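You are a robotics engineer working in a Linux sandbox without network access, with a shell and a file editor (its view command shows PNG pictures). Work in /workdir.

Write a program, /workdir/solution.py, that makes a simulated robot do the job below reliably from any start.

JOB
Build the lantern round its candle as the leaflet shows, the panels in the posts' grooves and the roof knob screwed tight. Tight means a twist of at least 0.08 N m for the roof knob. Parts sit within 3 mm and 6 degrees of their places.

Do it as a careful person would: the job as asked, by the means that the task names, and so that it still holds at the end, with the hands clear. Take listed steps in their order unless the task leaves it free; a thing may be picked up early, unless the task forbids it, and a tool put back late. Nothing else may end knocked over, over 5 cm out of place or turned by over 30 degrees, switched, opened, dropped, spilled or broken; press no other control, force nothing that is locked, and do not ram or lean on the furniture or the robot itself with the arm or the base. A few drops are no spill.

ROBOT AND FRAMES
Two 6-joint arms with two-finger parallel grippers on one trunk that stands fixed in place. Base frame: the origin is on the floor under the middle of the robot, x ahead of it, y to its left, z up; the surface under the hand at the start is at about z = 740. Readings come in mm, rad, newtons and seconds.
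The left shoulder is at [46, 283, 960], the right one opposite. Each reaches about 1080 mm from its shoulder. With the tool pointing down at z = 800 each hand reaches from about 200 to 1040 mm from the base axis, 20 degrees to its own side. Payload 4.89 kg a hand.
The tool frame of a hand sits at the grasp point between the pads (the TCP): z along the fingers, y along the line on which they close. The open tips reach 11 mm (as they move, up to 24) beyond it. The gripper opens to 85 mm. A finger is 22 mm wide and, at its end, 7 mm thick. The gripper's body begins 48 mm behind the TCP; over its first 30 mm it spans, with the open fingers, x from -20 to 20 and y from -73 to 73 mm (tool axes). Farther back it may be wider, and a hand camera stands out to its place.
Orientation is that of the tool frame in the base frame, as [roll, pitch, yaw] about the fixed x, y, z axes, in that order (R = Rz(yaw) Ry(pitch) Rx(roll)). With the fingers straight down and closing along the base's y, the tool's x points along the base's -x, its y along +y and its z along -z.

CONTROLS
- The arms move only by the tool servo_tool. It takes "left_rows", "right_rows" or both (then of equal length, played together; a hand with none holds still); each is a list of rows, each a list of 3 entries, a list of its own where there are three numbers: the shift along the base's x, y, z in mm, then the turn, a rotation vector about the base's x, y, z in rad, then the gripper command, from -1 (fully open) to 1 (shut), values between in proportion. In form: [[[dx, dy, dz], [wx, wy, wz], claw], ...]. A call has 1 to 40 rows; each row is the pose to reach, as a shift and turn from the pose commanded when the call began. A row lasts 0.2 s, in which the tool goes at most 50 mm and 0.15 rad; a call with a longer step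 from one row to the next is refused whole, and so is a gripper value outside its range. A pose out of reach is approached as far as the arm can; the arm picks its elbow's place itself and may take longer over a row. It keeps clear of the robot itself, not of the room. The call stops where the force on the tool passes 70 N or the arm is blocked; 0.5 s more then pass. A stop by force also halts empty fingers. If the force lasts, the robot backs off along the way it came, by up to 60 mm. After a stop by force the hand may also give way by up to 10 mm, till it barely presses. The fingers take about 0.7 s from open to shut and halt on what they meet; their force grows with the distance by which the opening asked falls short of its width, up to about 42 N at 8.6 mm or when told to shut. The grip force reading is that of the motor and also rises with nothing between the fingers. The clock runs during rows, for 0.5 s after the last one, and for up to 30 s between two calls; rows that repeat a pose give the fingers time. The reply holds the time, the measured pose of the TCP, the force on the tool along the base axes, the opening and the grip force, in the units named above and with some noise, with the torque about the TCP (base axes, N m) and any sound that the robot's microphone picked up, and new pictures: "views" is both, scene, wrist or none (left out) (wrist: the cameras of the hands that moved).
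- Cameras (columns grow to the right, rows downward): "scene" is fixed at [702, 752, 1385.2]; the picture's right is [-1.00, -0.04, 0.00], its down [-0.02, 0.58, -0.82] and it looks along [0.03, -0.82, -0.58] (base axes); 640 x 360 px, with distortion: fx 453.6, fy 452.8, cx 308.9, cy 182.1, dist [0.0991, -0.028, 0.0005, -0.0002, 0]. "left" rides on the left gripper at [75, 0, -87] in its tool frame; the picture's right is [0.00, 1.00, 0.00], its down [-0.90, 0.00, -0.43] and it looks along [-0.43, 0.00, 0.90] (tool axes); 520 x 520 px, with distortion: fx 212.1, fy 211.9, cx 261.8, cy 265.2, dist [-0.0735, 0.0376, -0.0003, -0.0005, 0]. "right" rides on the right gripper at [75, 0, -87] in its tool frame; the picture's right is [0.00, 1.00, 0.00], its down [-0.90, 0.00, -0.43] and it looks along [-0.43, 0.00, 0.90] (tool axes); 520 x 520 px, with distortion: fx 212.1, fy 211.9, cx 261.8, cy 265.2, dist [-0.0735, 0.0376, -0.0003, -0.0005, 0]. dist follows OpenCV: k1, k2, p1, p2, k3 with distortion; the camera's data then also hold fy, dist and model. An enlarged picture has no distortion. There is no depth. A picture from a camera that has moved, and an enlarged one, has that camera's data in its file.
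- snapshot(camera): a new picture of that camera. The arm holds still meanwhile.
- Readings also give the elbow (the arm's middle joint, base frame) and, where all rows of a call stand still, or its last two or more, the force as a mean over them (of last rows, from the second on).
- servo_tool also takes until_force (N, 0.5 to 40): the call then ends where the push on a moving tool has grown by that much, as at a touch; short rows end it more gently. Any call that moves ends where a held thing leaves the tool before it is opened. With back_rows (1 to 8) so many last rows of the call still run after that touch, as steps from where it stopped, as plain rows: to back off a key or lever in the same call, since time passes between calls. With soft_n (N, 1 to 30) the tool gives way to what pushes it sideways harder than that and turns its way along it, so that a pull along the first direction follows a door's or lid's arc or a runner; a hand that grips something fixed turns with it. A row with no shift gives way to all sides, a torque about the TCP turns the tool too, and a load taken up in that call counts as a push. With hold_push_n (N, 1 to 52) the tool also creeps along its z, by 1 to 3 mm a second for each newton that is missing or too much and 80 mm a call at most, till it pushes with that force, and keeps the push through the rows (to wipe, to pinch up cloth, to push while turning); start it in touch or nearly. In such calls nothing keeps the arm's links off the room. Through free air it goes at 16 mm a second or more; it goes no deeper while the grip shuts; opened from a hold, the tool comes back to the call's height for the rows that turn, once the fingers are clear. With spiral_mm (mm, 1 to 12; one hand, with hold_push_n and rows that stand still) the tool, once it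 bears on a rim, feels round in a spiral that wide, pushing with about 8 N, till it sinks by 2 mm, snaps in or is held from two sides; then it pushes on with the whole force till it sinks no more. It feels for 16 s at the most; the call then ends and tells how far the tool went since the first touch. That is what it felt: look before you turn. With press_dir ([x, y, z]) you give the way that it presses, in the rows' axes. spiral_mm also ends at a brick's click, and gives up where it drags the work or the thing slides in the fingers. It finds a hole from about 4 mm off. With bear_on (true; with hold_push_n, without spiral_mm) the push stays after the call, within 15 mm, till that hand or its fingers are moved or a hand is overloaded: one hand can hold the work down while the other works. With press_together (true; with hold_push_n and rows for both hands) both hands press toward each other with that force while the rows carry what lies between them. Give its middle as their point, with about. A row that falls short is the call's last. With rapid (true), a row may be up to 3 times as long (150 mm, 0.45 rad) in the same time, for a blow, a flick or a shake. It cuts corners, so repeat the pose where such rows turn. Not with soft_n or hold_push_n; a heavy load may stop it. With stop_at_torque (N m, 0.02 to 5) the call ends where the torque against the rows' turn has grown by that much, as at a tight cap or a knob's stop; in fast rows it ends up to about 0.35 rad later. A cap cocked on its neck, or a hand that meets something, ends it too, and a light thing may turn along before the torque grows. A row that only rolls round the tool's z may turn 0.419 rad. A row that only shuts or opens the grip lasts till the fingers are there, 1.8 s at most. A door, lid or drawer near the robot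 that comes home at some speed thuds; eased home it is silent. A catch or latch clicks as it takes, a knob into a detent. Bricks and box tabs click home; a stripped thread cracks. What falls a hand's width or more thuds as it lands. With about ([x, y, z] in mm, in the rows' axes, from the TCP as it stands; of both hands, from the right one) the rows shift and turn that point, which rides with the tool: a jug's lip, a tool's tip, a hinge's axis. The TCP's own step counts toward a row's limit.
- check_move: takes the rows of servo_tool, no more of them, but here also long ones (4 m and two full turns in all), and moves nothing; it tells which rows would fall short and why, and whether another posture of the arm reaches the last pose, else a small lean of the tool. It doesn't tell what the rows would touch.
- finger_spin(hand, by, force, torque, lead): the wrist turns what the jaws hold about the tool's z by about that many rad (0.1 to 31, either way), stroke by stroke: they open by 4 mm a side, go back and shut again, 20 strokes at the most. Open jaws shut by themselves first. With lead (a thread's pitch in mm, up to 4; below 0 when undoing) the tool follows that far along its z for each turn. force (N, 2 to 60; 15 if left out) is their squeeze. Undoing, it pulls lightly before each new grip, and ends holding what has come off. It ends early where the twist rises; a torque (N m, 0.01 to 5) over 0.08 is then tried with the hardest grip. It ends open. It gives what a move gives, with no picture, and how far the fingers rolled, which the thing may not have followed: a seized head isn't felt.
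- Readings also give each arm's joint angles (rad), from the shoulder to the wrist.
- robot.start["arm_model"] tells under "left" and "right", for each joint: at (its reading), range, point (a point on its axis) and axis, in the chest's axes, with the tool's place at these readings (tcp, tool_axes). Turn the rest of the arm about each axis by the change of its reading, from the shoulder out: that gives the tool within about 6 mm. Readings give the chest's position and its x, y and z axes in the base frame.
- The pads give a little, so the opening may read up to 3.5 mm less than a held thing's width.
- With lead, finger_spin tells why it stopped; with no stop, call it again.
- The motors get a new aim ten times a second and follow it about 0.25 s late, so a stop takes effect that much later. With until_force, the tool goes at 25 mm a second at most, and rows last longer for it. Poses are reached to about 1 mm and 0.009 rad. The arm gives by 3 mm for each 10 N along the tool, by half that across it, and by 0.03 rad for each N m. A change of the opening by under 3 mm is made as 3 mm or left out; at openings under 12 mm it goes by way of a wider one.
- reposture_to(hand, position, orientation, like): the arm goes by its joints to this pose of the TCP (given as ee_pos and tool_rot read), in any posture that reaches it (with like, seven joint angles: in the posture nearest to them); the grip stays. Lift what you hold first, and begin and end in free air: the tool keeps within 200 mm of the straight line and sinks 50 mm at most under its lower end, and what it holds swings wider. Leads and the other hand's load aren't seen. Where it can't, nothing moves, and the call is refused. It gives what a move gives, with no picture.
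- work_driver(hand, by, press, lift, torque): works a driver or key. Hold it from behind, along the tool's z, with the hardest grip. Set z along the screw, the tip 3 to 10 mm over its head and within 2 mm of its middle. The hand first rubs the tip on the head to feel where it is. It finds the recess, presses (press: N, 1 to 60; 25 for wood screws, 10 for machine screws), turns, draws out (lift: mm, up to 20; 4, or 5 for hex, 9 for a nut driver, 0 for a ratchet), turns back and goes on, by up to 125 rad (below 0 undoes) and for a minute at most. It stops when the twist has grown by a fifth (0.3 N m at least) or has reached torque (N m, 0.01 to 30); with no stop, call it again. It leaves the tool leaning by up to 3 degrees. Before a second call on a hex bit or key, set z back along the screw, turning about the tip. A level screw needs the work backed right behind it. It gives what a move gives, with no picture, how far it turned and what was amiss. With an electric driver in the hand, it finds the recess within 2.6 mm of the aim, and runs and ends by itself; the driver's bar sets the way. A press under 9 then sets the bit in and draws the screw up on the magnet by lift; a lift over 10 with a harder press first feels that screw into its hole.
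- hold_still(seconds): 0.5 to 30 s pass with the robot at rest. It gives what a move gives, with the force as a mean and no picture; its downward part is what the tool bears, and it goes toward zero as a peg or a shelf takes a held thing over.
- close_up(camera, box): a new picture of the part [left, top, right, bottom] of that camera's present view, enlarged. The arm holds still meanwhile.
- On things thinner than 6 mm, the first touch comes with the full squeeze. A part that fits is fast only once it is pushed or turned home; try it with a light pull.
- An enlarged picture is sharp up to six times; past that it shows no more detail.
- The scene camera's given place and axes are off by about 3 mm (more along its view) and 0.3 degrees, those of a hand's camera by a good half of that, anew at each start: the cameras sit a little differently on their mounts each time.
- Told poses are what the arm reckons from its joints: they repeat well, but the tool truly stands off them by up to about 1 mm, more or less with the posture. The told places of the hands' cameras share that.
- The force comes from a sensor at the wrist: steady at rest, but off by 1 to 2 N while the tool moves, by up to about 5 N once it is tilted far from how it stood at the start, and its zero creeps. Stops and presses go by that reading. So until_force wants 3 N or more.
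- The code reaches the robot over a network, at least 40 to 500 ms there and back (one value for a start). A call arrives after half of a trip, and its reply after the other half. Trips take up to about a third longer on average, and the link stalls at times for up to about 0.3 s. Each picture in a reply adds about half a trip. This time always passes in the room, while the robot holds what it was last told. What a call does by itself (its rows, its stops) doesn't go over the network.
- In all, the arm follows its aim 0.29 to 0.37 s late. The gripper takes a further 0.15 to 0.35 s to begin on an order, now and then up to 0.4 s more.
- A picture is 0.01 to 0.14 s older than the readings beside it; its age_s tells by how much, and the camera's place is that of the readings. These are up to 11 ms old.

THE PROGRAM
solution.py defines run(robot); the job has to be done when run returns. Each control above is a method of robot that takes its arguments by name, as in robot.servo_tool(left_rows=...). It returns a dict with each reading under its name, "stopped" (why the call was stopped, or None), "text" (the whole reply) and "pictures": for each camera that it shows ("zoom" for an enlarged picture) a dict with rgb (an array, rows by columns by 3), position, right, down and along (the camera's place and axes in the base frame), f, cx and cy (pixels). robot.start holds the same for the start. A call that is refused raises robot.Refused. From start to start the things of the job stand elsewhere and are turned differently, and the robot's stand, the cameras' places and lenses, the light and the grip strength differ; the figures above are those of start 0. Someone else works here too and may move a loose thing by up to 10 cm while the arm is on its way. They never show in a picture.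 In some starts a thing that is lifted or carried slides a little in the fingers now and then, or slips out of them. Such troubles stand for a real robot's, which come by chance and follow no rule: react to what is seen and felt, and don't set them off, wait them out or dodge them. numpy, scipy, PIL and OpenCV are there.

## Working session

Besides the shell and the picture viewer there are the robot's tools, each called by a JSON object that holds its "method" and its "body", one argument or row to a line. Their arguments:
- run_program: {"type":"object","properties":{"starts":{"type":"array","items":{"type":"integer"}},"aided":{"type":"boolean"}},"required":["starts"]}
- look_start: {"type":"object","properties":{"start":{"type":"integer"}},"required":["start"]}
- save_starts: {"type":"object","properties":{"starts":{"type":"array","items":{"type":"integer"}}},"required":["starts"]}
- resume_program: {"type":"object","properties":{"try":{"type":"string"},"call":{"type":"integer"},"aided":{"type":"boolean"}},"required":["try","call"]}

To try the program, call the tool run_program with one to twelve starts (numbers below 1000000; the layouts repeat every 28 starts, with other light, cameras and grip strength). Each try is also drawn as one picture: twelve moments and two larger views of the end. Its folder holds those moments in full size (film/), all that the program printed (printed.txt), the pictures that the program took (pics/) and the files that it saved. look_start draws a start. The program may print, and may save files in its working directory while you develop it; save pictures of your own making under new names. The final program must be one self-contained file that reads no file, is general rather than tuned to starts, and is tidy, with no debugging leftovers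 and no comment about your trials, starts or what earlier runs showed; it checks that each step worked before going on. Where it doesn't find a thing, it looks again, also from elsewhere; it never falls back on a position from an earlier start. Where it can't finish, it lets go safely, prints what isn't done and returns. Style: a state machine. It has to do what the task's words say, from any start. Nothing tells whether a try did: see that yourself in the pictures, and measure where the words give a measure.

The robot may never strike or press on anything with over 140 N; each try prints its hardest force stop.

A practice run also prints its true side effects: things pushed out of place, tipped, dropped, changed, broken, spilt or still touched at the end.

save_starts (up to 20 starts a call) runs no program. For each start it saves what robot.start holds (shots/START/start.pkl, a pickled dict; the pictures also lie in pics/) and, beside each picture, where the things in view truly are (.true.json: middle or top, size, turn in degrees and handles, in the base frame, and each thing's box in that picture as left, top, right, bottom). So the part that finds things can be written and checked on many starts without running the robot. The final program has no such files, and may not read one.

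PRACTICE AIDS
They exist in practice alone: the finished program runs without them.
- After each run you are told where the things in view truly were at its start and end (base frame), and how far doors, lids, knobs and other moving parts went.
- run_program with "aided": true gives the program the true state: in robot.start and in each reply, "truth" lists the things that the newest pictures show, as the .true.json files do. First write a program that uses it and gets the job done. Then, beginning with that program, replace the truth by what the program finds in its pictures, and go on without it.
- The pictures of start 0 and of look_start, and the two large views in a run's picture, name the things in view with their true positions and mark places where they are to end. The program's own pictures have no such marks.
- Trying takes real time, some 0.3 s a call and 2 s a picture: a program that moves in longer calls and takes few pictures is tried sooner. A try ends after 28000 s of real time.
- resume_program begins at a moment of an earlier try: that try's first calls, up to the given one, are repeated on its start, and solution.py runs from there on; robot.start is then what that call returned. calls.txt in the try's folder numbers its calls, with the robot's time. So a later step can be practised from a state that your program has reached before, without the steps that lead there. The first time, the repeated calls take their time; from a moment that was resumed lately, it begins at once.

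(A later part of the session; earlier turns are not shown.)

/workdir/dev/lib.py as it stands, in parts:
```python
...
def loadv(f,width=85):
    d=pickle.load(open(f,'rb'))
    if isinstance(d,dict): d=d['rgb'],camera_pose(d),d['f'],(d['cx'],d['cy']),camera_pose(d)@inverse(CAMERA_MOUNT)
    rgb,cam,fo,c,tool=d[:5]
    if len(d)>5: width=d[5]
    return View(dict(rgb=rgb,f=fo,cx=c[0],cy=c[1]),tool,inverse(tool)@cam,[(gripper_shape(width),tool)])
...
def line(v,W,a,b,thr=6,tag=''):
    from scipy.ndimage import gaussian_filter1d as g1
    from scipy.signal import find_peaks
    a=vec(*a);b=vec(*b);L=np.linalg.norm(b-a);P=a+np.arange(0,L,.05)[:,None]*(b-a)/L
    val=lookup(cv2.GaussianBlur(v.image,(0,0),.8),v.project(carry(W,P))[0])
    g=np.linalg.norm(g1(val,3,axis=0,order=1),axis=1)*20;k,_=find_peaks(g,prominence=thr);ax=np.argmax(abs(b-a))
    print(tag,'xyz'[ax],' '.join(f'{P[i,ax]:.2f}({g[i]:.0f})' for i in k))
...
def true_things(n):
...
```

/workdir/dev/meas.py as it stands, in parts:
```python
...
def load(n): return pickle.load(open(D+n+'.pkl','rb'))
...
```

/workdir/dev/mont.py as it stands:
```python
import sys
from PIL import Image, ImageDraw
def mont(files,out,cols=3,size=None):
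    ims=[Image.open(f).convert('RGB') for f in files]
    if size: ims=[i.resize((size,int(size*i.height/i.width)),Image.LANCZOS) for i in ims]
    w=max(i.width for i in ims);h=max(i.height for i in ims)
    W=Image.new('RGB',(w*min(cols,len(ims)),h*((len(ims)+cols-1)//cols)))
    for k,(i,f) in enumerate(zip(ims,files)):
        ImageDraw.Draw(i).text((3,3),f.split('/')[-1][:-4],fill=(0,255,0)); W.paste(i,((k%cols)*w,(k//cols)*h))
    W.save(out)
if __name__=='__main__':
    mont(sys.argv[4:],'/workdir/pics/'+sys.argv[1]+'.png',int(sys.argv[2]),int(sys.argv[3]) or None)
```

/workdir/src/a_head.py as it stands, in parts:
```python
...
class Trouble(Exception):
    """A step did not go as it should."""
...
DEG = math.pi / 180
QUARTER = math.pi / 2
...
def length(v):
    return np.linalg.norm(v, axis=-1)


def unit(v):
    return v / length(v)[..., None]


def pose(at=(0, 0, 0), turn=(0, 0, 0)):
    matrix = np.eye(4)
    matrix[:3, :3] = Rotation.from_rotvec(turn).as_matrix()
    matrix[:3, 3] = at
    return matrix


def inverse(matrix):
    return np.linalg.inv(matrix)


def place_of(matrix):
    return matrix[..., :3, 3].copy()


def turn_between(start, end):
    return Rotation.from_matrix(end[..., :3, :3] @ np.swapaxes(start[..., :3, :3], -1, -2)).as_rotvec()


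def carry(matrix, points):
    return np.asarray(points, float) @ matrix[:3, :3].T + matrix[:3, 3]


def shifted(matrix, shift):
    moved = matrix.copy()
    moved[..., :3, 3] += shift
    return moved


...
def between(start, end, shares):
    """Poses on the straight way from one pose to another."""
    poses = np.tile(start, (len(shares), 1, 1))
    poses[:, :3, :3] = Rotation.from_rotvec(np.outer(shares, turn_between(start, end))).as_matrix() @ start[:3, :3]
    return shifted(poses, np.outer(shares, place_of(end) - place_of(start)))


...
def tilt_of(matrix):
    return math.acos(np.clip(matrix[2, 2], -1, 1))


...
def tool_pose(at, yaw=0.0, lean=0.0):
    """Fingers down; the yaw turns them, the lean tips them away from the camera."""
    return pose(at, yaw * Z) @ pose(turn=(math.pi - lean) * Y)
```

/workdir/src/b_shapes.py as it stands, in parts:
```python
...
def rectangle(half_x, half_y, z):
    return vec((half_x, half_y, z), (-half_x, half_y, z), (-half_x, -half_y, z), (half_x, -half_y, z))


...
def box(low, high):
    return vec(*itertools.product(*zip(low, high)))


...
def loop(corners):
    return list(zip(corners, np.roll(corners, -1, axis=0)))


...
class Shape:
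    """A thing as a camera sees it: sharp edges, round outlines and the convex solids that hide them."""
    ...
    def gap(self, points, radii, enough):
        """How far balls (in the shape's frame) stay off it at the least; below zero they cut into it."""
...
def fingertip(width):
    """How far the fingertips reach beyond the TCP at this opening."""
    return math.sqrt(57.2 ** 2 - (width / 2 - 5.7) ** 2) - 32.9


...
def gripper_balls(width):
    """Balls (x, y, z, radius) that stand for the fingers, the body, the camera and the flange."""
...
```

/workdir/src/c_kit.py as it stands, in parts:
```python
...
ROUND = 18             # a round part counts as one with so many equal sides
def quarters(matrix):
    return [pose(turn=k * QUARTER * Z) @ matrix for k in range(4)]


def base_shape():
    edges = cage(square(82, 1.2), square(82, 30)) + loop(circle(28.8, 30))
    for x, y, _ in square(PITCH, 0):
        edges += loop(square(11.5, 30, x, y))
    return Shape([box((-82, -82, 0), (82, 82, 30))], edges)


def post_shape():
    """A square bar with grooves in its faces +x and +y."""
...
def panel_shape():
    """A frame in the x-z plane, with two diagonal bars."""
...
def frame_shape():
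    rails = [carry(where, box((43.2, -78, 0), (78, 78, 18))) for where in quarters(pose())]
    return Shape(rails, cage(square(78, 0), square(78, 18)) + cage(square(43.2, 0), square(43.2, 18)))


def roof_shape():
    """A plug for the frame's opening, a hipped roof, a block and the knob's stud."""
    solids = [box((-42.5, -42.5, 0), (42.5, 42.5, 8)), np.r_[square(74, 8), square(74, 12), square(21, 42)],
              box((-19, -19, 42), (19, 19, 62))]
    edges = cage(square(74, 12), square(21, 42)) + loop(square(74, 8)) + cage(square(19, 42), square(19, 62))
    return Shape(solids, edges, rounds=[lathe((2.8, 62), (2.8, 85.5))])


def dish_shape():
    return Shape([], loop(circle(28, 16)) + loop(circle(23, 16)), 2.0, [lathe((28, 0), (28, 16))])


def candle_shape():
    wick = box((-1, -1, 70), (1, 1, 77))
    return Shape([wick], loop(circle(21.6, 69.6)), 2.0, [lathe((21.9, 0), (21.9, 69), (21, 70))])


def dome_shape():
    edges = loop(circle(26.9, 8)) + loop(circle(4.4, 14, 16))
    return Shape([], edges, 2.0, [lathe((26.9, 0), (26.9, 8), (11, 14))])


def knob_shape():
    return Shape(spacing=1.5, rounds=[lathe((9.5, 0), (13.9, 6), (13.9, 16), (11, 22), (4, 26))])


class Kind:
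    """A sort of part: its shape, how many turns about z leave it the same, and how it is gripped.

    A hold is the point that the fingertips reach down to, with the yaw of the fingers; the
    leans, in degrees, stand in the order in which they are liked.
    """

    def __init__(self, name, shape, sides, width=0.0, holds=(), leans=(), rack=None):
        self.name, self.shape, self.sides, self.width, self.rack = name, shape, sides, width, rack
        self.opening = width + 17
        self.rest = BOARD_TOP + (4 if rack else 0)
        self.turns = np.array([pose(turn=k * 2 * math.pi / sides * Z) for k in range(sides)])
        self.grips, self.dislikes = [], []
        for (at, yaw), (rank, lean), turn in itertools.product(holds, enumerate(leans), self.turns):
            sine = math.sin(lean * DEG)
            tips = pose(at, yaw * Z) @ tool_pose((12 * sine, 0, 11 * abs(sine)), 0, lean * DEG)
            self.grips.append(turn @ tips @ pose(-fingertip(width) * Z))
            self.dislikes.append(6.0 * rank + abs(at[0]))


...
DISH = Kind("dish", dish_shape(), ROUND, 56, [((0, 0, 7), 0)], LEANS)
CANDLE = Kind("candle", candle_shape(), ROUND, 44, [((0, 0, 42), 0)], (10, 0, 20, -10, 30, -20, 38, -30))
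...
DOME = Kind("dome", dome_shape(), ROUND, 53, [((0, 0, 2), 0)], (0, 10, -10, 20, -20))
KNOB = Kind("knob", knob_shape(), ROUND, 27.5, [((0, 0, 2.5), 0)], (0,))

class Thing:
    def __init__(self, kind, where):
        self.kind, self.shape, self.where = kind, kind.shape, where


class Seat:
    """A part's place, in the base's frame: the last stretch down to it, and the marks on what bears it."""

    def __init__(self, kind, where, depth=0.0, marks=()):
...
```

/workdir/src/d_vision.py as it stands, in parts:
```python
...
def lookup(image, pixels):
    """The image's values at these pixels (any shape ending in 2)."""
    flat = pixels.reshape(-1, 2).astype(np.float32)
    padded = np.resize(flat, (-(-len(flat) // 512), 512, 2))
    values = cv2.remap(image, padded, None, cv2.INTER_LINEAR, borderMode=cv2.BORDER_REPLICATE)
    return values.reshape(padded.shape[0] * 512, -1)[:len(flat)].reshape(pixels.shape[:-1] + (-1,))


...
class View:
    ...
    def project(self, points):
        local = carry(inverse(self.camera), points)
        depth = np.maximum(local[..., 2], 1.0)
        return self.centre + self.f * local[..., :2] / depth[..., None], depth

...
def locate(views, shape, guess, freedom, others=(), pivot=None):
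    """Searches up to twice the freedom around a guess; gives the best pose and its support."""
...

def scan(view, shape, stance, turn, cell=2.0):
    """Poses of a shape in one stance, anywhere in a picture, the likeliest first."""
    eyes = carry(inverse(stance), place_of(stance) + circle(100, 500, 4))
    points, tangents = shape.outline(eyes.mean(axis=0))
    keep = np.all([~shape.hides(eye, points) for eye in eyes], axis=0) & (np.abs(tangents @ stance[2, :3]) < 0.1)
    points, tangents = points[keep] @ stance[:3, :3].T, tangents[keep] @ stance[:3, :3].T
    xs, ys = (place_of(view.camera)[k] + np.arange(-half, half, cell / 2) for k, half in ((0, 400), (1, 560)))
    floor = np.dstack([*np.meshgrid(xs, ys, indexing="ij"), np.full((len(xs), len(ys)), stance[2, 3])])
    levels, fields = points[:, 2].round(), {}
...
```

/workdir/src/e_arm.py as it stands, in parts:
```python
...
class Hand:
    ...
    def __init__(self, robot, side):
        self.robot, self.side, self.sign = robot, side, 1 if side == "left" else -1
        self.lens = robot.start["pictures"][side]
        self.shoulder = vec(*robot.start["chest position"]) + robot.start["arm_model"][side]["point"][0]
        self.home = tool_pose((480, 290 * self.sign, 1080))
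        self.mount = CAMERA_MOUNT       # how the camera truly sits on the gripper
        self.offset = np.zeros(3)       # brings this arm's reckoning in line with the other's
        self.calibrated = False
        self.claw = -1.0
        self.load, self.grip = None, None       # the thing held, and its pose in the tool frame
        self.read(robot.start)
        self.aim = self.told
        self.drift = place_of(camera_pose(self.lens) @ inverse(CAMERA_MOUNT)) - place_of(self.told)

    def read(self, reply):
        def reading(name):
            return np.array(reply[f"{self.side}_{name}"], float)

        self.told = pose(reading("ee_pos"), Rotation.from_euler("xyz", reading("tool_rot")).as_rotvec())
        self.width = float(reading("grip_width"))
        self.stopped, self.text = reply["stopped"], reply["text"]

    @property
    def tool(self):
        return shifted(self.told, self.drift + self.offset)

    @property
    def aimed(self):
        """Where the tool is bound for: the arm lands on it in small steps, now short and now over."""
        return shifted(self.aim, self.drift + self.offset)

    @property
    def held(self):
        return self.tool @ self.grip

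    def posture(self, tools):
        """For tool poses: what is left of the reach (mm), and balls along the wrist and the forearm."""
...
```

```bash
cd /workdir; cat dev/x3.py; cut -c1-250 runs/008_start6/printed.txt | head -70
```

```text
def run(robot):
    L=Hand(robot,'left'); R=Hand(robot,'right')
    R.move(tool_pose((480,-290,1050)))
    base=calibrate(L,pose((775,35,749)))
    print('cal',repr(L.mount_error[:3,3]),turn_between(np.eye(4),L.mount_error)*1000,L.offset)
    jobs=[((852,197),180,(1,1),0),((852,263),-90,(-1,1),0),((918,197),-90,(-1,-1),90),((918,263),0,(1,-1),90)]
    posts=[]
    for n,(xy,yaw,c,turn) in enumerate(jobs):
        P=pose((*xy,753),(0,0,yaw*DEG)); gy=-turn*DEG; lean=10*DEG
        L.claw=1-2*45/85
        L.move(tool_pose((*xy,960),gy,lean)); 
        L.move(tool_pose((*xy,935),gy,lean))
        v=L.look(carry(P,square(16,140)),10)
        P,s=locate([v],POST,P,freedoms((2,2,0.5),(0,0,.05)),pivot=carry(P,(0,0,140))); print('post',fmt(P),s); draw(v,[(POST,P)],'post')
        g=tool_pose(carry(P,(0,0,135)),gy+wrap(yaw_of(P),QUARTER),lean)
        L.move(g,step=15); L.settle(g); show(L,'at grasp')
        L.jaws(0); show(L,'shut'); rel=inverse(L.tool)@P
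        L.shift((0,0,30),step=6,until_force=15); show(L,'lifted')
        L.shift((0,0,125)); 
        goal=base@pose((c[0]*58,c[1]*58,34),(0,0,(yaw+turn)*DEG))
        L.move(shifted(goal,(0,0,125))@inverse(rel)); L.move(goal@inverse(rel)); show(L,'hover')
        v1=L.look(carry(L.tool@rel,POST.corners),15)
        for it in range(3):
            v=L.look(carry(goal,square(30,0)))
            W0=v.tool@rel
            b,sb=locate([v],BASE,base,freedoms((1,1,0)),[(POST,W0)])
            if it==0:
                W=refine([v1,v],POST,W0,freedoms((1.5,.7,1.5),(.005,.02,.005),v.tool[:3,:3]),pivot=place_of(v.tool),reach=3); draw(v1,[(POST,W),(BASE,b)],'held')
            else: W=refine([v],POST,W0,freedoms((.5,.5,0)),pivot=place_of(v.tool))
            rel=inverse(v.tool)@W
            goal=b@pose((c[0]*58,c[1]*58,34),(0,0,(yaw+turn)*DEG))
            print('  base',place_of(b),sb,'held moved',place_of(W)-place_of(W0),turn_between(W0,W)/DEG,support([v],POST,W),'err',place_of(W)-place_of(goal),turn_between(goal,W)/DEG)
            draw(v,[(POST,W),(BASE,b)],'hover')
            if np.linalg.norm((place_of(W)-place_of(goal))[:2])<.25: break
            L.settle(shifted(L.tool,np.zeros(3))@inverse(v.tool)@goal@inverse(rel),.25)
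        for k in range(4):
            L.shift((0,0,-7),step=1.5,until_force=5); show(L,'down'); print('      foot',place_of(L.tool@rel)-place_of(goal)+[0,0,4])
            if L.stopped: break
        L.shift((0,0,0),rest=2); show(L,'still')
        v=L.look(carry(goal,square(30,0))); draw(v,[(POST,v.tool@rel),(BASE,b)],'down')
        if place_of(L.tool@rel)[2]>776:
            L.shift((0,0,0),hold_push_n=10,spiral_mm=3,press_dir=[0,0,-1]); show(L,'spiral'); print('      foot',place_of(L.tool@rel)-place_of(goal)+[0,0,4])
        L.shift((0,0,-8),step=1,until_force=22); show(L,'push'); print('      foot',place_of(L.tool@rel)-place_of(goal)+[0,0,4])
        L.shift((0,0,8),step=1,until_force=30); show(L,'pull'); print('      foot',place_of(L.tool@rel)-place_of(goal)+[0,0,4])
        L.shift((0,0,-10),step=1,until_force=5); show(L,'back'); print('      foot',place_of(L.tool@rel)-place_of(goal)+[0,0,4])
        W=L.tool@rel
        L.jaws(45); show(L,'open'); L.shift((0,0,50))
        v=L.look(carry(W,square(16,140)),10)
        W=pose(place_of(W),(0,0,yaw_of(W)))
        P,s=locate([v],POST,W,freedoms((2,2,0.5),(0,0,.05)),pivot=carry(W,(0,0,140))); print('placed',fmt(P),s); draw(v,[(POST,P)],'placed')
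    truth(L,'post')
mount [-0.32  1.7   1.89] [-0.18 -0.02  0.07] base [ 1.03  0.52 -0.21] 0.01784120645594327 rms 0.6118079771527913
cal array([-0.32,  1.7 ,  1.89]) [-3.1  -0.39  1.21] [-1.03 -0.52  0.21]
post [852.14 197.24 752.55] yaw 179.81 tilt [0. 0.] 0.9607241987674073
at grasp       t32.3 p[851.37 196.79 887.31] r[-0.02 -9.45 -0.49] F[-0.2 -0.5  0.5] T[ 0.08 -0.02  0.01] w45.3 g0.0 
shut           t34.3 p[851.47 196.79 887.51] r[-0.01 -9.45 -0.37] F[ 0.1 -0.4  0.4] T[0.05 0.01 0.01] w21.9 g38.4 
lifted         t36.7 p[851.57 196.89 917.21] r[-0.01 -9.45 -0.37] F[ 0.2 -0.3 -0.3] T[0.04 0.02 0.01] w21.9 g37.6 
hover          t42.5 p[832.37  92.79 918.01] r[ 0.06 -9.4  -0.37] F[-0.1  0.   0.1] T[0.01 0.   0.02] w21.9 g38.4 
  base [774.72  35.04 749.  ] 0.9622641509433962 held moved [-0.12 -0.21  0.65] [0.03 0.13 0.07] (np.float64(0.9573400654933519), 576.0) err [-0.05  0.48  0.84] [ 0.13  0.17 -0.14]
  base [774.52  34.73 749.  ] 0.9 held moved [ 0.09 -0.    0.  ] [0. 0. 0.] (np.float64(0.9575617534832822), 576.0) err [ 0.5  -0.03 -0.27] [ 0.11  0.18 -0.11]
  base [774.7  34.6 749. ] 0.98 held moved [ 0.01 -0.    0.  ] [0. 0. 0.] (np.float64(0.961425002339825), 574.0) err [ 0.26 -0.38  0.44] [ 0.1   0.18 -0.14]
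down           t64.5 p[831.7   93.19 910.71] r[-0.35 -9.62 -0.35] F[-0.1  0.3  0.2] T[0.06 0.   0.02] w21.9 g38.2 
      foot [ 0.07  0.   -2.59]
down           t66.7 p[831.4   93.09 903.71] r[-0.35 -9.68 -0.35] F[0.3 0.2 0. ] T[ 0.07 -0.06  0.03] w21.9 g37.7 
      foot [-0.1  -0.1  -9.59]
down           t68.9 p[832.    93.49 896.91] r[-0.35 -9.62 -0.35] F[ 0.2  0.1 -0.2] T[0.03 0.03 0.02] w21.9 g37.4 
      foot [  0.37   0.3  -16.39]
      >> 70.9 ["stopped in row 5 (left hand): the force on the tool changed by as much as was asked; the commanded pose now lies on the row's line, as far along as the tool got"]
down           t70.9 p[831.6   93.19 895.11] r[-0.35 -9.68 -0.35] F[0.4 0.4 0.6] T[ 0.05 -0.03  0.02] w21.9 g37.9 stopped in row 5 (left hand): the force on the tool changed by as much as was asked; the commanded pose now lies on the row's line, as f
      foot [  0.1    0.   -18.19]
still          t72.5 p[831.6   93.19 895.11] r[-0.35 -9.68 -0.35] F[0.3 0.  0.4] T[ 0.1  -0.02  0.03] w21.9 g37.7 
push           t76.0 p[831.88  93.03 895.17] r[-0.23 -9.68 -0.34] F[-1.2  0.6 14.3] T[0.15 0.2  0.02] w21.9 g37.9 
      foot [  0.39   0.12 -18.14]
pull           t78.8 p[831.58  93.03 895.27] r[-0.23 -9.85 -0.28] F[1.1 0.5 0.1] T[ 0.11 -0.05  0.03] w21.9 g37.9 
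      foot [  0.5    0.12 -18.03]
      >> 80.6 ["stopped in row 5 (left hand): the force on the tool changed by as much as was asked; the commanded pose now lies on the row's line, as far along as the tool got"]
back           t80.6 p[831.78  93.03 895.27] r[-0.35 -9.68 -0.35] F[0.5 0.2 0.8] T[ 0.1  -0.01  0.03] w21.9 g37.6 stopped in row 5 (left hand): the force on the tool changed by as much as was asked; the commanded pose now lies on the row's line, as f
      foot [  0.29  -0.15 -18.04]
open           t82.6 p[831.88  93.13 895.27] r[-0.35 -9.68 -0.35] F[ 0.1 -0.1  0.1] T[0.02 0.01 0.02] w45.3 g0.1 
placed [832.79  92.91 760.48] yaw 179.66 tilt [0. 0.] 0.9593954161335917
post [852.03 263.03 752.49] yaw -90.08 tilt [0. 0.] 0.9384405020364496
at grasp       t97.0 p[852.38 262.54 887.52] r[ 0.21 -9.91  0.04] F[ 0.   0.1 -0.1] T[-0.03 -0.01 -0.01] w45.3 g0.1 
shut           t99.2 p[851.68 263.54 887.32] r[ 0.09 -9.91  0.03] F[ 0.1 -0.2 -0.4] T[ 0.04 -0.01  0.02] w21.9 g37.9 
lifted         t101.6 p[851.48 263.44 917.22] r[ 0.04 -9.91  0.04] F[ 0.2 -0.2 -0.3] T[0.06 0.03 0.  ] w21.9 g37.6 
hover          t108.1 p[716.58  94.04 918.12] r[ 0.04 -9.91  0.04] F[ 0.  -0.2 -0.5] T[ 0.04 -0.01  0.02] w21.9 g37.8 
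  base [774.95  34.75 749.  ] 0.8660456281408523 held moved [-0.03  0.38  0.1 ] [-0.14  0.11 -0.08] (np.float64(0.9813084112149533), 214.0) err [-0.07  0.9   0.31] [-0.15  0.11 -0.19]
  base [775.05  34.89 749.  ] 0.9632437968313103 held moved [0.11 0.1  0.  ] [0. 0. 0.] (np.float64(1.0), 212.0) err [-0.    1.05 -0.85] [ 0.52 -0.1  -0.21]
  base [775.04  34.83 749.  ] 0.9202041272819043 held moved [-0.03  0.02  0.  ] [0. 0. 0.] (np.float64(0.9907407407407407), 216.0) err [-0.91  0.31 -0.04] [0.29 0.33 0.3 ]
down           t130.0 p[716.28  92.23 910.72] r[ 0.25 -9.97  0.51] F[ 0.6  0.1 -0.1] T[0.04 0.05 0.02] w21.9 g38.4 
      foot [-0.21 -0.32 -3.  ]
down           t132.2 p[716.38  92.63 903.92] r[ 0.25 -9.97  0.51] F[ 0.  -0.3  0. ] T[ 0.05 -0.04  0.02] w21.9 g37.4 
      foot [-0.11  0.08 -9.8 ]
down           t134.4 p[716.58  92.43 896.62] r[ 0.25 -9.97  0.51] F[ 0.1  0.1 -0.4] T[-0.01  0.01  0.01] w21.9 g37.7 
      foot [  0.09  -0.12 -17.1 ]
      >> 136.2 ["stopped in row 4 (left hand): the force on the tool changed by as much as was asked; the commanded pose now lies on the row's line, as far along as the tool got"]
down           t136.2 p[716.68  92.53 895.52] r[ 0.13 -9.97  0.5 ] F[-0.2 -0.2  0.4] T[ 0.04 -0.05  0.03] w21.9 g37.9 stopped in row 4 (left hand): the force on the tool changed by as much as was asked; the commanded pose now lies on the row's line, 
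      foot [  0.2   -0.29 -18.2 ]
still          t137.8 p[716.68  92.53 895.62] r[ 0.13 -9.97  0.5 ] F[-0.3  0.   0.2] T[ 0.01 -0.05  0.02] w21.9 g37.9 
push           t141.3 p[716.88  92.18 895.51] r[ 0.13 -9.97  0.5 ] F[-2.1  0.9 15.3] T[0.08 0.14 0.  ] w21.9 g38.0 
      foot [  0.4   -0.64 -18.21]
pull           t144.1 p[716.98  92.28 895.51] r[ 0.13 -9.97  0.5 ] F[-0.3 -0.3  0.4] T[ 0.03 -0.08  0.04] w21.9 g37.8 
      foot [  0.5   -0.54 -18.21]
      >> 145.9 ["stopped in row 5 (left hand): the force on the tool changed by as much as was asked; the commanded pose now lies on the row's line, as far along as the tool got"]
back           t145.9 p[716.98  92.28 895.51] r[ 0.13 -9.97  0.5 ] F[-0.4 -0.5  0.4] T[ 0.06 -0.12  0.03] w21.9 g38.3 stopped in row 5 (left hand): the force on the tool changed by as much as was asked; the commanded pose now lies on the row's line, 
      foot [  0.5   -0.54 -18.21]
open           t147.9 p[716.98  92.28 895.51] r[ 0.13 -9.97  0.5 ] F[-0.5 -0.4  0.1] T[ 0.06 -0.06  0.03] w45.3 g0.1 
placed [717.27  92.93 760.62] yaw -89.43 tilt [0. 0.] 0.8963421429543532
post [918.15 196.19 751.92] yaw -90.11 tilt [0. 0.] 0.950275363903197
at grasp       t162.2 p[918.09 196.2  886.62] r[ -7.72  -7.85 -89.85] F[ 0.1  0.6 -0.6] T[-0.09  0.01  0.01] w45.3 g0.0 
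shut           t164.2 p[917.89 196.7  886.92] r[ -7.99  -7.94 -89.85] F[-0.2  0.6 -0.6] T[-0.08 -0.03  0.01] w21.9 g37.8 
lifted         t166.7 p[917.89 196.7  917.12] r[ -7.99  -7.94 -89.85] F[-0.4  0.5 -1.1] T[-0.09 -0.06  0.02] w21.9 g37.7 
      >> 168.5 ['left hand out of reach, approached as far as the arm can: row 4 (row 4: joint 3 at its end (1 is at the shoulder); short by 29.0 mm and 0.0 rad)']
hover          t174.1 p[716.49 -22.5  917.92] r[-0.07 -9.91  0.25] F[ 0.2  0.2 -0.2] T[-0.01  0.03  0.01] w21.9 g37.9 
  base [777.01  36.51 749.  ] 0.0946880215894083 held moved [-0.16  0.63  0.91] [ 0.38 -0.1   0.13] (np.float64(0.9719626168224299), 214.0) err [-2.66  0.07  0.76] [0.4  0.17 0.41]
  base [776.51  36.28 749.  ] 0.1115015484121384 held moved [ 0.1  -0.01  0.  ] [0. 0. 0.] (np.float64(0.9904761904761905), 210.0) err [ 0.53 -0.83  0.44] [-0.03 -0.07 -0.09]
  base [775.11  36.49 749.  ] 0.11838813038154063 held moved [-0.01 -0.06  0.  ] [0. 0. 0.] (np.float64(0.9809523809523809), 210.0) err [1.35 0.8  0.81] [0.39 0.14 0.42]
      >> 192.1 ["stopped in row 6 (left hand): the force on the tool changed by as much as was asked; the commanded pose now lies on the row's line, as far along as the tool got"]
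down           t192.1 p[716.96 -21.46 912.83] r[ -0.5  -10.08  -0.13] F[0.  0.  0.6] T[ 0.03 -0.01  0.  ] w21.9 g37.7 stopped in row 6 (left hand): the force on the tool changed by as much as was asked; the commanded pose now lies on the row's line, 
      foot [ 0.13 -0.19 -0.27]
still          t193.7 p[716.96 -21.46 912.83] r[ -0.5  -10.08  -0.13] F[0.3 0.2 0.2] T[0.01 0.04 0.  ] w21.9 g37.5 
      >> 212.0 ['the left tool went since the first touch: [0.5, -2.7, -0.7]']
```

```bash
cd /workdir; grep -n "def calibrate" -A32 old/src_v0/d_arm.py; python3 - <<'E'
import pickle
s=pickle.load(open('shots/0/start.pkl','rb')); print(s['text'][:1500]); print(s.keys())
E
```

```text
time_s: 0.0
left_ee_pos: [663.2, 221.3, 1049.3]
left_tool_rot: [3.141, 0.0, 3.141]
left_wrist_force: [0.0, 0.0, 0.0]
left_ft_torque: [0.0, 0.0, 0.0]
left_grip_width: 85.1
left_finger_force: 0.0
left_joint angles: [0.105, 0.325, 0.0, 1.429, 1.752, 1.571, 0.105]
left_elbow: [194.1, 399.0, 1363.0]
right_ee_pos: [607.7, -317.0, 1062.1]
right_tool_rot: [-3.141, 0.0, 3.141]
right_wrist_force: [0.0, 0.0, 0.0]
right_ft_torque: [0.0, 0.0, 0.0]
right_grip_width: 85.1
right_finger_force: 0.0
right_joint angles: [-0.058, 0.134, 0.0, 1.635, 1.77, 1.571, -0.056]
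right_elbow: [117.0, -416.0, 1381.1]
chest position: [0.1, -0.1, 960.1]
chest axes: [[1.0, 0.0, 0.0], [0.0, 1.0, 0.0], [0.0, 0.0, 1.0]]
dict_keys(['stopped', 'text', 'time_s', 'left_ee_pos', 'left_tool_rot', 'left_wrist_force', 'left_ft_torque', 'left_grip_width', 'left_finger_force', 'left_joint angles', 'left_elbow', 'right_ee_pos', 'right_tool_rot', 'right_wrist_force', 'right_ft_torque', 'right_grip_width', 'right_finger_force', 'right_joint angles', 'right_elbow', 'chest position', 'chest axes', 'pictures', 'arm_model'])
```

```bash
cd /workdir; grep -rn -l "def calibrate" . --include=*.py | head; grep -n "def calibrate" -A30 runs/008_start6/solution.py
```

```text
./runs/012_start6/solution.py
./runs/008_start6/solution.py
./runs/011_start6/solution.py
./runs/009_start4/solution.py
./runs/010_start1/solution.py
545:def calibrate(H,base):
546-    from scipy.optimize import least_squares
547-    data=[]
548-    for yaw,lean,dist in [(0,-15,290),(0,15,300),(-H.sign*90,0,300),(H.sign*80,-30,290)]:
549-        g=H.facing(carry(base,(0,0,30)),dist,yaw*DEG,lean*DEG); g[2,3]=max(g[2,3],935)
550-        H.move(g); v=H.look(carry(base,BASE.corners))
551-        w,s=locate([v],BASE,base,freedoms((3,3,1.5),(0,0,.02)));w=refine([v],BASE,w,freedoms((3,3,3),(.003,.003,.02)))
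552-        data.append((v.camera,inverse(v.camera)@w))
553-    def res(x):
554-        B=pose(x[6:9]+carry(base,(0,0,30)),(0,0,x[9]));m=pose(x[:3],x[3:6]);o=[x[:3]/1.8,x[3:6]/.003]
555-        for C,rel in data:
556-            e=C@m@rel@pose((0,0,30));o+=[(place_of(e)-place_of(B))/vec(.25,.25,.45),turn_between(B,e)/vec(.004,.004,.001)]
557-        return np.concatenate(o)
558-    r=least_squares(res,np.zeros(10));x=r.x;print('mount',x[:3],x[3:6]/DEG,'base',x[6:9],x[9]/DEG,'rms',r.fun.std())
559-    H.mount_error=pose(x[:3],x[3:6]);H.offset=-x[6:9]
560-    return pose(place_of(base),(0,0,x[9]))
561-def run(robot):
562-    L=Hand(robot,'left'); R=Hand(robot,'right')
563-    R.move(tool_pose((480,-290,1050)))
564-    base=calibrate(L,pose((775,35,749)))
565-    print('cal',repr(L.mount_error[:3,3]),turn_between(np.eye(4),L.mount_error)*1000,L.offset)
566-    jobs=[((852,197),180,(1,1),0),((852,263),-90,(-1,1),0),((918,197),-90,(-1,-1),90),((918,263),0,(1,-1),90)]
567-    posts=[]
568-    for n,(xy,yaw,c,turn) in enumerate(jobs):
569-        P=pose((*xy,753),(0,0,yaw*DEG)); gy=-turn*DEG; lean=10*DEG
570-        L.claw=1-2*45/85
571-        L.move(tool_pose((*xy,960),gy,lean)); 
572-        L.move(tool_pose((*xy,935),gy,lean))
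573-        v=L.look(carry(P,square(16,140)),10)
574-        P,s=locate([v],POST,P,freedoms((2,2,0.5),(0,0,.05)),pivot=carry(P,(0,0,140))); print('post',fmt(P),s); draw(v,[(POST,P)],'post')
575-        g=tool_pose(carry(P,(0,0,135)),gy+wrap(yaw_of(P),QUARTER),lean)
```

```bash
cd /workdir/dev; cat > t6.py <<'E'
from lib import *
for n in range(28):
    T=true_things(n); b=place_of(T[0].where)
    print(n,b[:2],' '.join(f"{t.kind.name[:4]}{(place_of(t.where)-b)[:2].round().astype(int)}" for t in T if t.kind in(DISH,CANDLE,DOME,KNOB)),[round(tilt_of(t.where)/DEG) for t in T if tilt_of(t.where)>.01])
fs=[]
for n in(3,5,10,13,24,25,37,43):
    T=true_things(n%28); b=place_of(T[0].where); im=[]
    for s in('right','left'):
        v=loadv(f'../runs/013_start{n}/{s}.pkl')
        ys=np.arange(-360,0) if s=='right' else np.arange(0,360)
        g=np.dstack([*np.meshgrid(np.arange(150,290),ys,indexing='ij'),np.full((140,360),-9)])+b
        im.append(lookup(v.rgb,v.project(g)[0]))
    im=np.ascontiguousarray(np.hstack(im).astype('u1'))
    for y in(-240,240): cv2.line(im,(360+y,0),(360+y,140),(255,0,0))
    cv2.line(im,(0,45),(720,45),(255,0,0))
    fs.append(f'../pics/lf{n}.png'); cv2.imwrite(fs[-1],im[...,::-1])
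from mont import mont; mont(fs,'../pics/m1.png',2,None)
E
python3 t6.py
```

```text
0 [785. -65.] dish[  83 -226] cand[  99 -398] dome[ 140 -305] knob[  33 -401] []
1 [785. -65.] dish[  95 -150] cand[ 138 -260] dome[ -84 -335] knob[ -12 -397] []
2 [785. -65.] dish[ 106 -197] cand[ 129 -294] dome[ 150 -375] knob[ -39 -379] []
3 [835. -15.] dish[  95 -150] cand[  95 -240] dome[  71 -336] knob[  -3 -411] []
4 [785. -65.] dish[  95 -150] cand[ 117 -249] dome[ 115 -362] knob[ -57 -299] []
5 [785.  35.] dish[ 188 -346] cand[ -67 -354] dome[  56 -252] knob[ -30 -414] [13]
6 [785.  35.] dish[ 139 -206] cand[  19 -311] dome[  -5 -411] knob[ 150 -311] []
7 [ 785. -165.] dish[ 168 -273] cand[ 122 -421] dome[  65 -242] knob[  44 -423] []
8 [785. -65.] dish[  95 -150] cand[ 131 -252] dome[ -75 -359] knob[  63 -425] []
9 [785. -65.] dish[  95 -150] cand[  13 -414] dome[  95 -362] knob[ -46 -297] []
10 [785.  35.] dish[ 181 -272] cand[  95 -240] dome[ -39 -423] knob[  38 -371] [16]
11 [785.  35.] dish[  73 -219] cand[ -77 -313] dome[  38 -440] knob[  66 -353] []
12 [785. -65.] dish[  80 -186] cand[  64 -265] dome[ 158 -338] knob[ -15 -329] []
13 [785.  35.] dish[-163  -72] cand[ -40 -387] dome[  91 -258] knob[ 155 -333] []
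14 [785.  35.] dish[ 169 -303] cand[  66 -403] dome[ -49 -385] knob[ -52 -304] []
15 [835. -15.] dish[-159  -11] cand[  65 -258] dome[ 124 -356] knob[  43 -381] []
16 [785. -65.] dish[  95 -150] cand[  95 -240] dome[  86 -358] knob[ -41 -392] []
17 [785.  35.] dish[ 131 -219] cand[ 141 -299] dome[ 104 -410] knob[ -46 -327] []
18 [785. -65.] dish[  95 -150] cand[  89 -354] dome[ -47 -385] knob[  76 -433] []
19 [785.  35.] dish[ 187 -333] cand[ 118 -263] dome[  85 -395] knob[   0 -435] [13]
20 [785. -65.] dish[  66 -218] cand[  30 -339] dome[ 128 -350] knob[  55 -404] []
21 [ 785. -165.] dish[  95 -150] cand[ 112 -411] dome[ -80 -312] knob[  12 -401] []
22 [785. -15.] dish[  88 -219] cand[ 101 -306] dome[ -64 -396] knob[ 105 -385] []
23 [785. -65.] dish[  95 -150] cand[  24 -327] dome[ 160 -371] knob[ -30 -420] []
24 [ 785. -165.] dish[  95 -150] cand[  61 -256] dome[ 120 -358] knob[ -46 -411] []
25 [ 785. -165.] dish[ 175 -276] cand[ -16 -352] dome[  63 -355] knob[-109 -303] [20]
26 [785. -65.] dish[  95 -150] cand[ 146 -240] dome[  66 -434] knob[ -37 -413] []
27 [785. -65.] dish[  95 -150] cand[ 159 -276] dome[  51 -361] knob[ -21 -295] []
```

View /workdir/pics/m1.png

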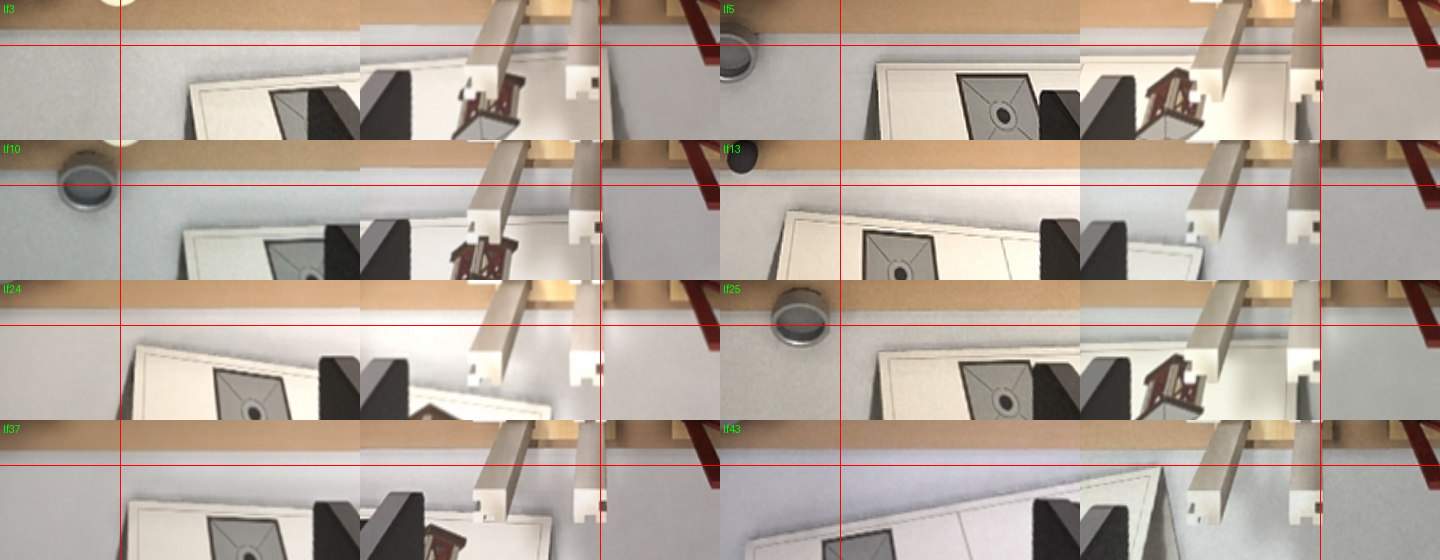

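```bash
cd /workdir; python3 - <<'E'
import re
p='src/c_kit.py'; s=open(p).read()
a=s.index('class Kind:'); b=s.index('class Thing:')
s=s[:a]+'''def plate(half_x, half_y, low, high, spacing=3.0):
    return Shape([box((-half_x, -half_y, low), (half_x, half_y, high))], loop(rectangle(half_x, half_y, high)), spacing)


class Kind:
    """A sort of thing: its shape, how many turns about z leave it the same, and how it is gripped.

    A hold is the point that the fingertips reach down to, with the yaw of the fingers; the
    leans, in degrees, stand in the order in which they are liked. A rack has slots for other things.
    """

    def __init__(self, name, shape, sides, count=1, width=0.0, holds=(), leans=(), slots=()):
        self.name, self.shape, self.sides, self.count, self.width, self.slots = name, shape, sides, count, width, slots
        self.opening = width + 17
        self.rise = shape.high[2] - holds[0][0][2] + 12 if holds else 0.0     # till the fingers are clear of it
        self.turns = np.array([pose(turn=k * 2 * math.pi / sides * Z) for k in range(sides)])
        grips, dislikes = [], []
        for (at, yaw), (rank, lean) in itertools.product(holds, enumerate(leans)):
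            sine = math.sin(lean * DEG)
            tips = pose(at, yaw * Z) @ tool_pose((12 * sine, 0, 11 * abs(sine)), 0, lean * DEG)
            grips.append(self.turns @ tips @ pose(-fingertip(width) * Z))
            dislikes.append(6.0 * rank + abs(at[0]))
        self.grips, self.dislikes = np.array(grips), np.array(dislikes)     # tool poses, by hold and by turn


LEANS = (0, 10, -10, 20, -20, 30, -30, 38, -38, 45)
FORWARD_LEANS = (10, 0, 20, -10, 30, -20, 38, -30, 45, -38)
BASE = Kind("base", base_shape(), 4)
DISH = Kind("dish", dish_shape(), ROUND, 1, 56, [((0, 0, 7), 0)], LEANS)
CANDLE = Kind("candle", candle_shape(), ROUND, 1, 44, [((0, 0, 42), 0)], FORWARD_LEANS)
POST = Kind("post", post_shape(), 1, 4, 22, [((0, 0, 114), k * QUARTER) for k in range(4)], FORWARD_LEANS)
PANEL = Kind("panel", panel_shape(), 2, 4, 6, [((x, 0, 95), 0) for x in (0, -22, 22)], LEANS)
FRAME = Kind("top frame", frame_shape(), 4, 1, 34.8, [((0, y, 2.5), 0) for y in (-60.6, 60.6)], FORWARD_LEANS[:6])
ROOF = Kind("roof", roof_shape(), 4, 1, 38, [((0, 0, 44.5), 0)], FORWARD_LEANS[:6])
DOME = Kind("dome", dome_shape(), ROUND, 1, 53, [((0, 0, 2), 0)], LEANS[:5])
KNOB = Kind("knob", knob_shape(), ROUND, 1, 27.5, [((0, 0, 2.5), 0)], LEANS[:1])
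BOARD = Kind("work board", plate(175, 450, -9, 0, 8.0), 2)
POST_RACK = Kind("post rack", plate(55, 55, 0, 20), 4, slots=[(POST, at) for at in quarters(pose((33, 33, 4)))])
PANEL_RACK = Kind("panel rack", plate(95, 62, 0, 20), 2,
                  slots=[(PANEL, pose((x, 0, 4), QUARTER * Z)) for x in (-75, -25, 25, 75)])
KIT = BASE, FRAME, PANEL_RACK, POST_RACK, ROOF, PANEL, POST, CANDLE, DOME, DISH, KNOB


'''+s[b:]
s=s.replace('''        self.kind, self.shape, self.where = kind, kind.shape, where
''','''        self.kind, self.shape, self.where = kind, kind.shape, where

    @property
    def corners(self):
        return carry(self.where, self.shape.corners)
''')
open(p,'w').write(s)

p='src/d_vision.py'; s=open(p).read()
s=s.replace('''def scan(view''','''def fit(views, shape, guess, choices, others=(), pivot=None):
    """Tries freedoms from the narrowest on; a wider one has to explain the pictures clearly better."""
    best = guess, -1.0
    for freedom in choices:
        if best[1] < 0.9:
            found = locate(views, shape, guess, freedom, others, pivot)
            best = found if found[1] > best[1] + 0.07 else best
    return best


def scan(view''')
open(p,'w').write(s)

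p='src/e_arm.py'; s=open(p).read()
s=s.replace("self.offset = np.zeros(3)       # brings this arm's reckoning in line with the other's","self.offset = np.zeros(3)       # brings this arm's reckoning in line with the bench's height")
s=s.replace('''        self.read(robot.start)
        self.aim = self.told
''','''        self.read(robot.start)
        self.aim = self.told
''')
s=s.replace('''        self.stopped, self.text = reply["stopped"], reply["text"]
''','''        self.stopped, self.text = reply["stopped"], reply["text"]
        if self.load:
            self.load.where = self.tool @ self.grip
''')
s=s.replace('''    @property
    def held(self):
        return self.tool @ self.grip

''','')
s=s.replace("self.home = tool_pose((480, 290 * self.sign, 1080))","self.home = tool_pose((460, 330 * self.sign, 1080))")
open(p,'w').write(s)
E
cat > src/f_ways.py <<'E'


# ---------------------------------------------------------------------------------------------
# Finding ways and grips
# ---------------------------------------------------------------------------------------------

MARGIN = 30.0          # a gap smaller than this begins to cost
BARRED = 1000.0        # the cost from which a pose is out of the question


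def price(gaps, margin=MARGIN):
    return 12 * (np.clip(margin - gaps, 0, margin) / margin) ** 3 + np.where(gaps < 0.5, BARRED * (1.5 - gaps), 0)


def risk(hand, tools, obstacles, width=None, load=None):
    """The cost, per mm of way, of each tool pose; the load is a shape with its pose in the tool frame."""
    slack, centres, radii = hand.posture(tools)
    balls = gripper_balls(hand.width if width is None else width)
    if load or hand.load:
        shape, grip = load or (hand.load.shape, hand.grip)
        balls = np.r_[balls, np.c_[carry(grip, shape.skin), np.zeros(len(shape.skin))]]
    centres = np.concatenate([balls[:, :3] @ tools[:, :3, :3].transpose(0, 2, 1) + place_of(tools)[:, None], centres], 1)
    radii = np.r_[balls[:, 3], radii]
    low, high = centres.min(axis=0) - radii[:, None] - MARGIN, centres.max(axis=0) + radii[:, None] + MARGIN
    cost = price(slack - 0.5, 20.0)
    for shape, where in obstacles:
        corners = carry(where, shape.corners)
        near = ((low < corners.max(axis=0)) & (high > corners.min(axis=0))).all(axis=1)
        if near.any():
            cost += price(shape.gap(carry(inverse(where), centres[:, near]), radii[near], MARGIN).min(axis=1))
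    return cost


def distance(start, end):
    return length(place_of(end) - place_of(start)) + 120 * length(turn_between(start, end))


def stopovers(hand, start, goal):
    """Poses by way of which a route may go."""
    nodes = [shifted(end, way * far) for end in (start, goal) for far in (25, 60, 110, 170, 230)
             for way in (Z, -end[:3, 2])[:1 + (end[2, 2] > -0.99)]]
    a, b = place_of(start), place_of(goal)
    stances = [start, goal, tool_pose((0, 0, 0), 0, 15 * DEG)]
    for share, back, height in itertools.product((0, 0.5, 1), (0, 90, 200), (-50, 30, 110)):
        at = a + share * (b - a)
        at[2] = max(a[2], b[2], 1000) + height
        at -= back * unit((at - hand.shoulder) * (1, 1, 0))
        nodes += [shifted(stance, at - place_of(stance)) for stance in stances]
    return np.array(nodes)


def route(hand, goal, obstacles):
    """The cheapest chain of straight moves to a pose, each with its highest risk."""
    nodes = np.r_[[hand.aimed, goal], stopovers(hand, hand.aimed, goal)]
    risks = risk(hand, nodes, obstacles)
    limit = max(BARRED, 1.2 * risks[0])
    if risks[1] >= BARRED:
        raise Trouble(f"the {hand.side} hand has no room where it is to go")
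    nodes = nodes[risks < limit]
    spans = distance(nodes[:, None].repeat(len(nodes), 1).reshape(-1, 4, 4),
                     np.tile(nodes, (len(nodes), 1, 1))).reshape(len(nodes), -1)
    toll = 120 + 8 * np.minimum(risks[risks < limit], 12)
    costs, tried = spans + toll, {}
    for _ in range(600):
        total, before = dijkstra(costs, indices=0, return_predecessors=True)
        if not np.isfinite(total[1]):
            break
        chain = [1]
        while chain[0] != 0:
            chain.insert(0, before[chain[0]])
        hops = list(zip(chain, chain[1:]))
        if all(hop in tried for hop in hops):
            return [(nodes[j], tried[i, j]) for i, j in hops]
        for i, j in set(hops) - set(tried):
            count = math.ceil(spans[i, j] / 8) + 1
            along = risk(hand, between(nodes[i], nodes[j], (np.arange(count) + 0.5) / count), obstacles)
            barred = along >= np.where(np.arange(count) < 3 * (i == 0), limit, BARRED)
            costs[i, j] += np.inf if barred.any() else np.minimum(along, 30).mean() * spans[i, j]
            tried[i, j] = along.max()
    raise Trouble(f"the {hand.side} hand finds no way")


def grip_costs(hand, kind, where, obstacles, lift):
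    """What each grip of a kind costs on a thing at this pose: open round it, clear above it, and lifting it."""
    tools = (where @ kind.grips).reshape(-1, 4, 4)
    shapes = obstacles + [(kind.shape, where)]
    costs = [risk(hand, tools, obstacles, kind.opening), risk(hand, shifted(tools, 0.4 * kind.rise * Z), shapes, kind.opening),
             risk(hand, shifted(tools, kind.rise * Z), shapes, kind.opening),
             risk(hand, shifted(tools, lift * Z), obstacles, kind.width)]
    return 6 * np.sum(costs, axis=0).reshape(kind.grips.shape[:2])


def best_grip(kind, pick_costs, place_costs):
    """The cost of the best way to carry a part over, with its grips at the two ends (alike but for a turn)."""
    totals = pick_costs.min(axis=1) + place_costs.min(axis=1) + kind.dislikes
    hold = np.argmin(totals)
    return totals[hold], kind.grips[hold, np.argmin(pick_costs[hold])], kind.grips[hold, np.argmin(place_costs[hold])]
E
```

```text
(no output)
```

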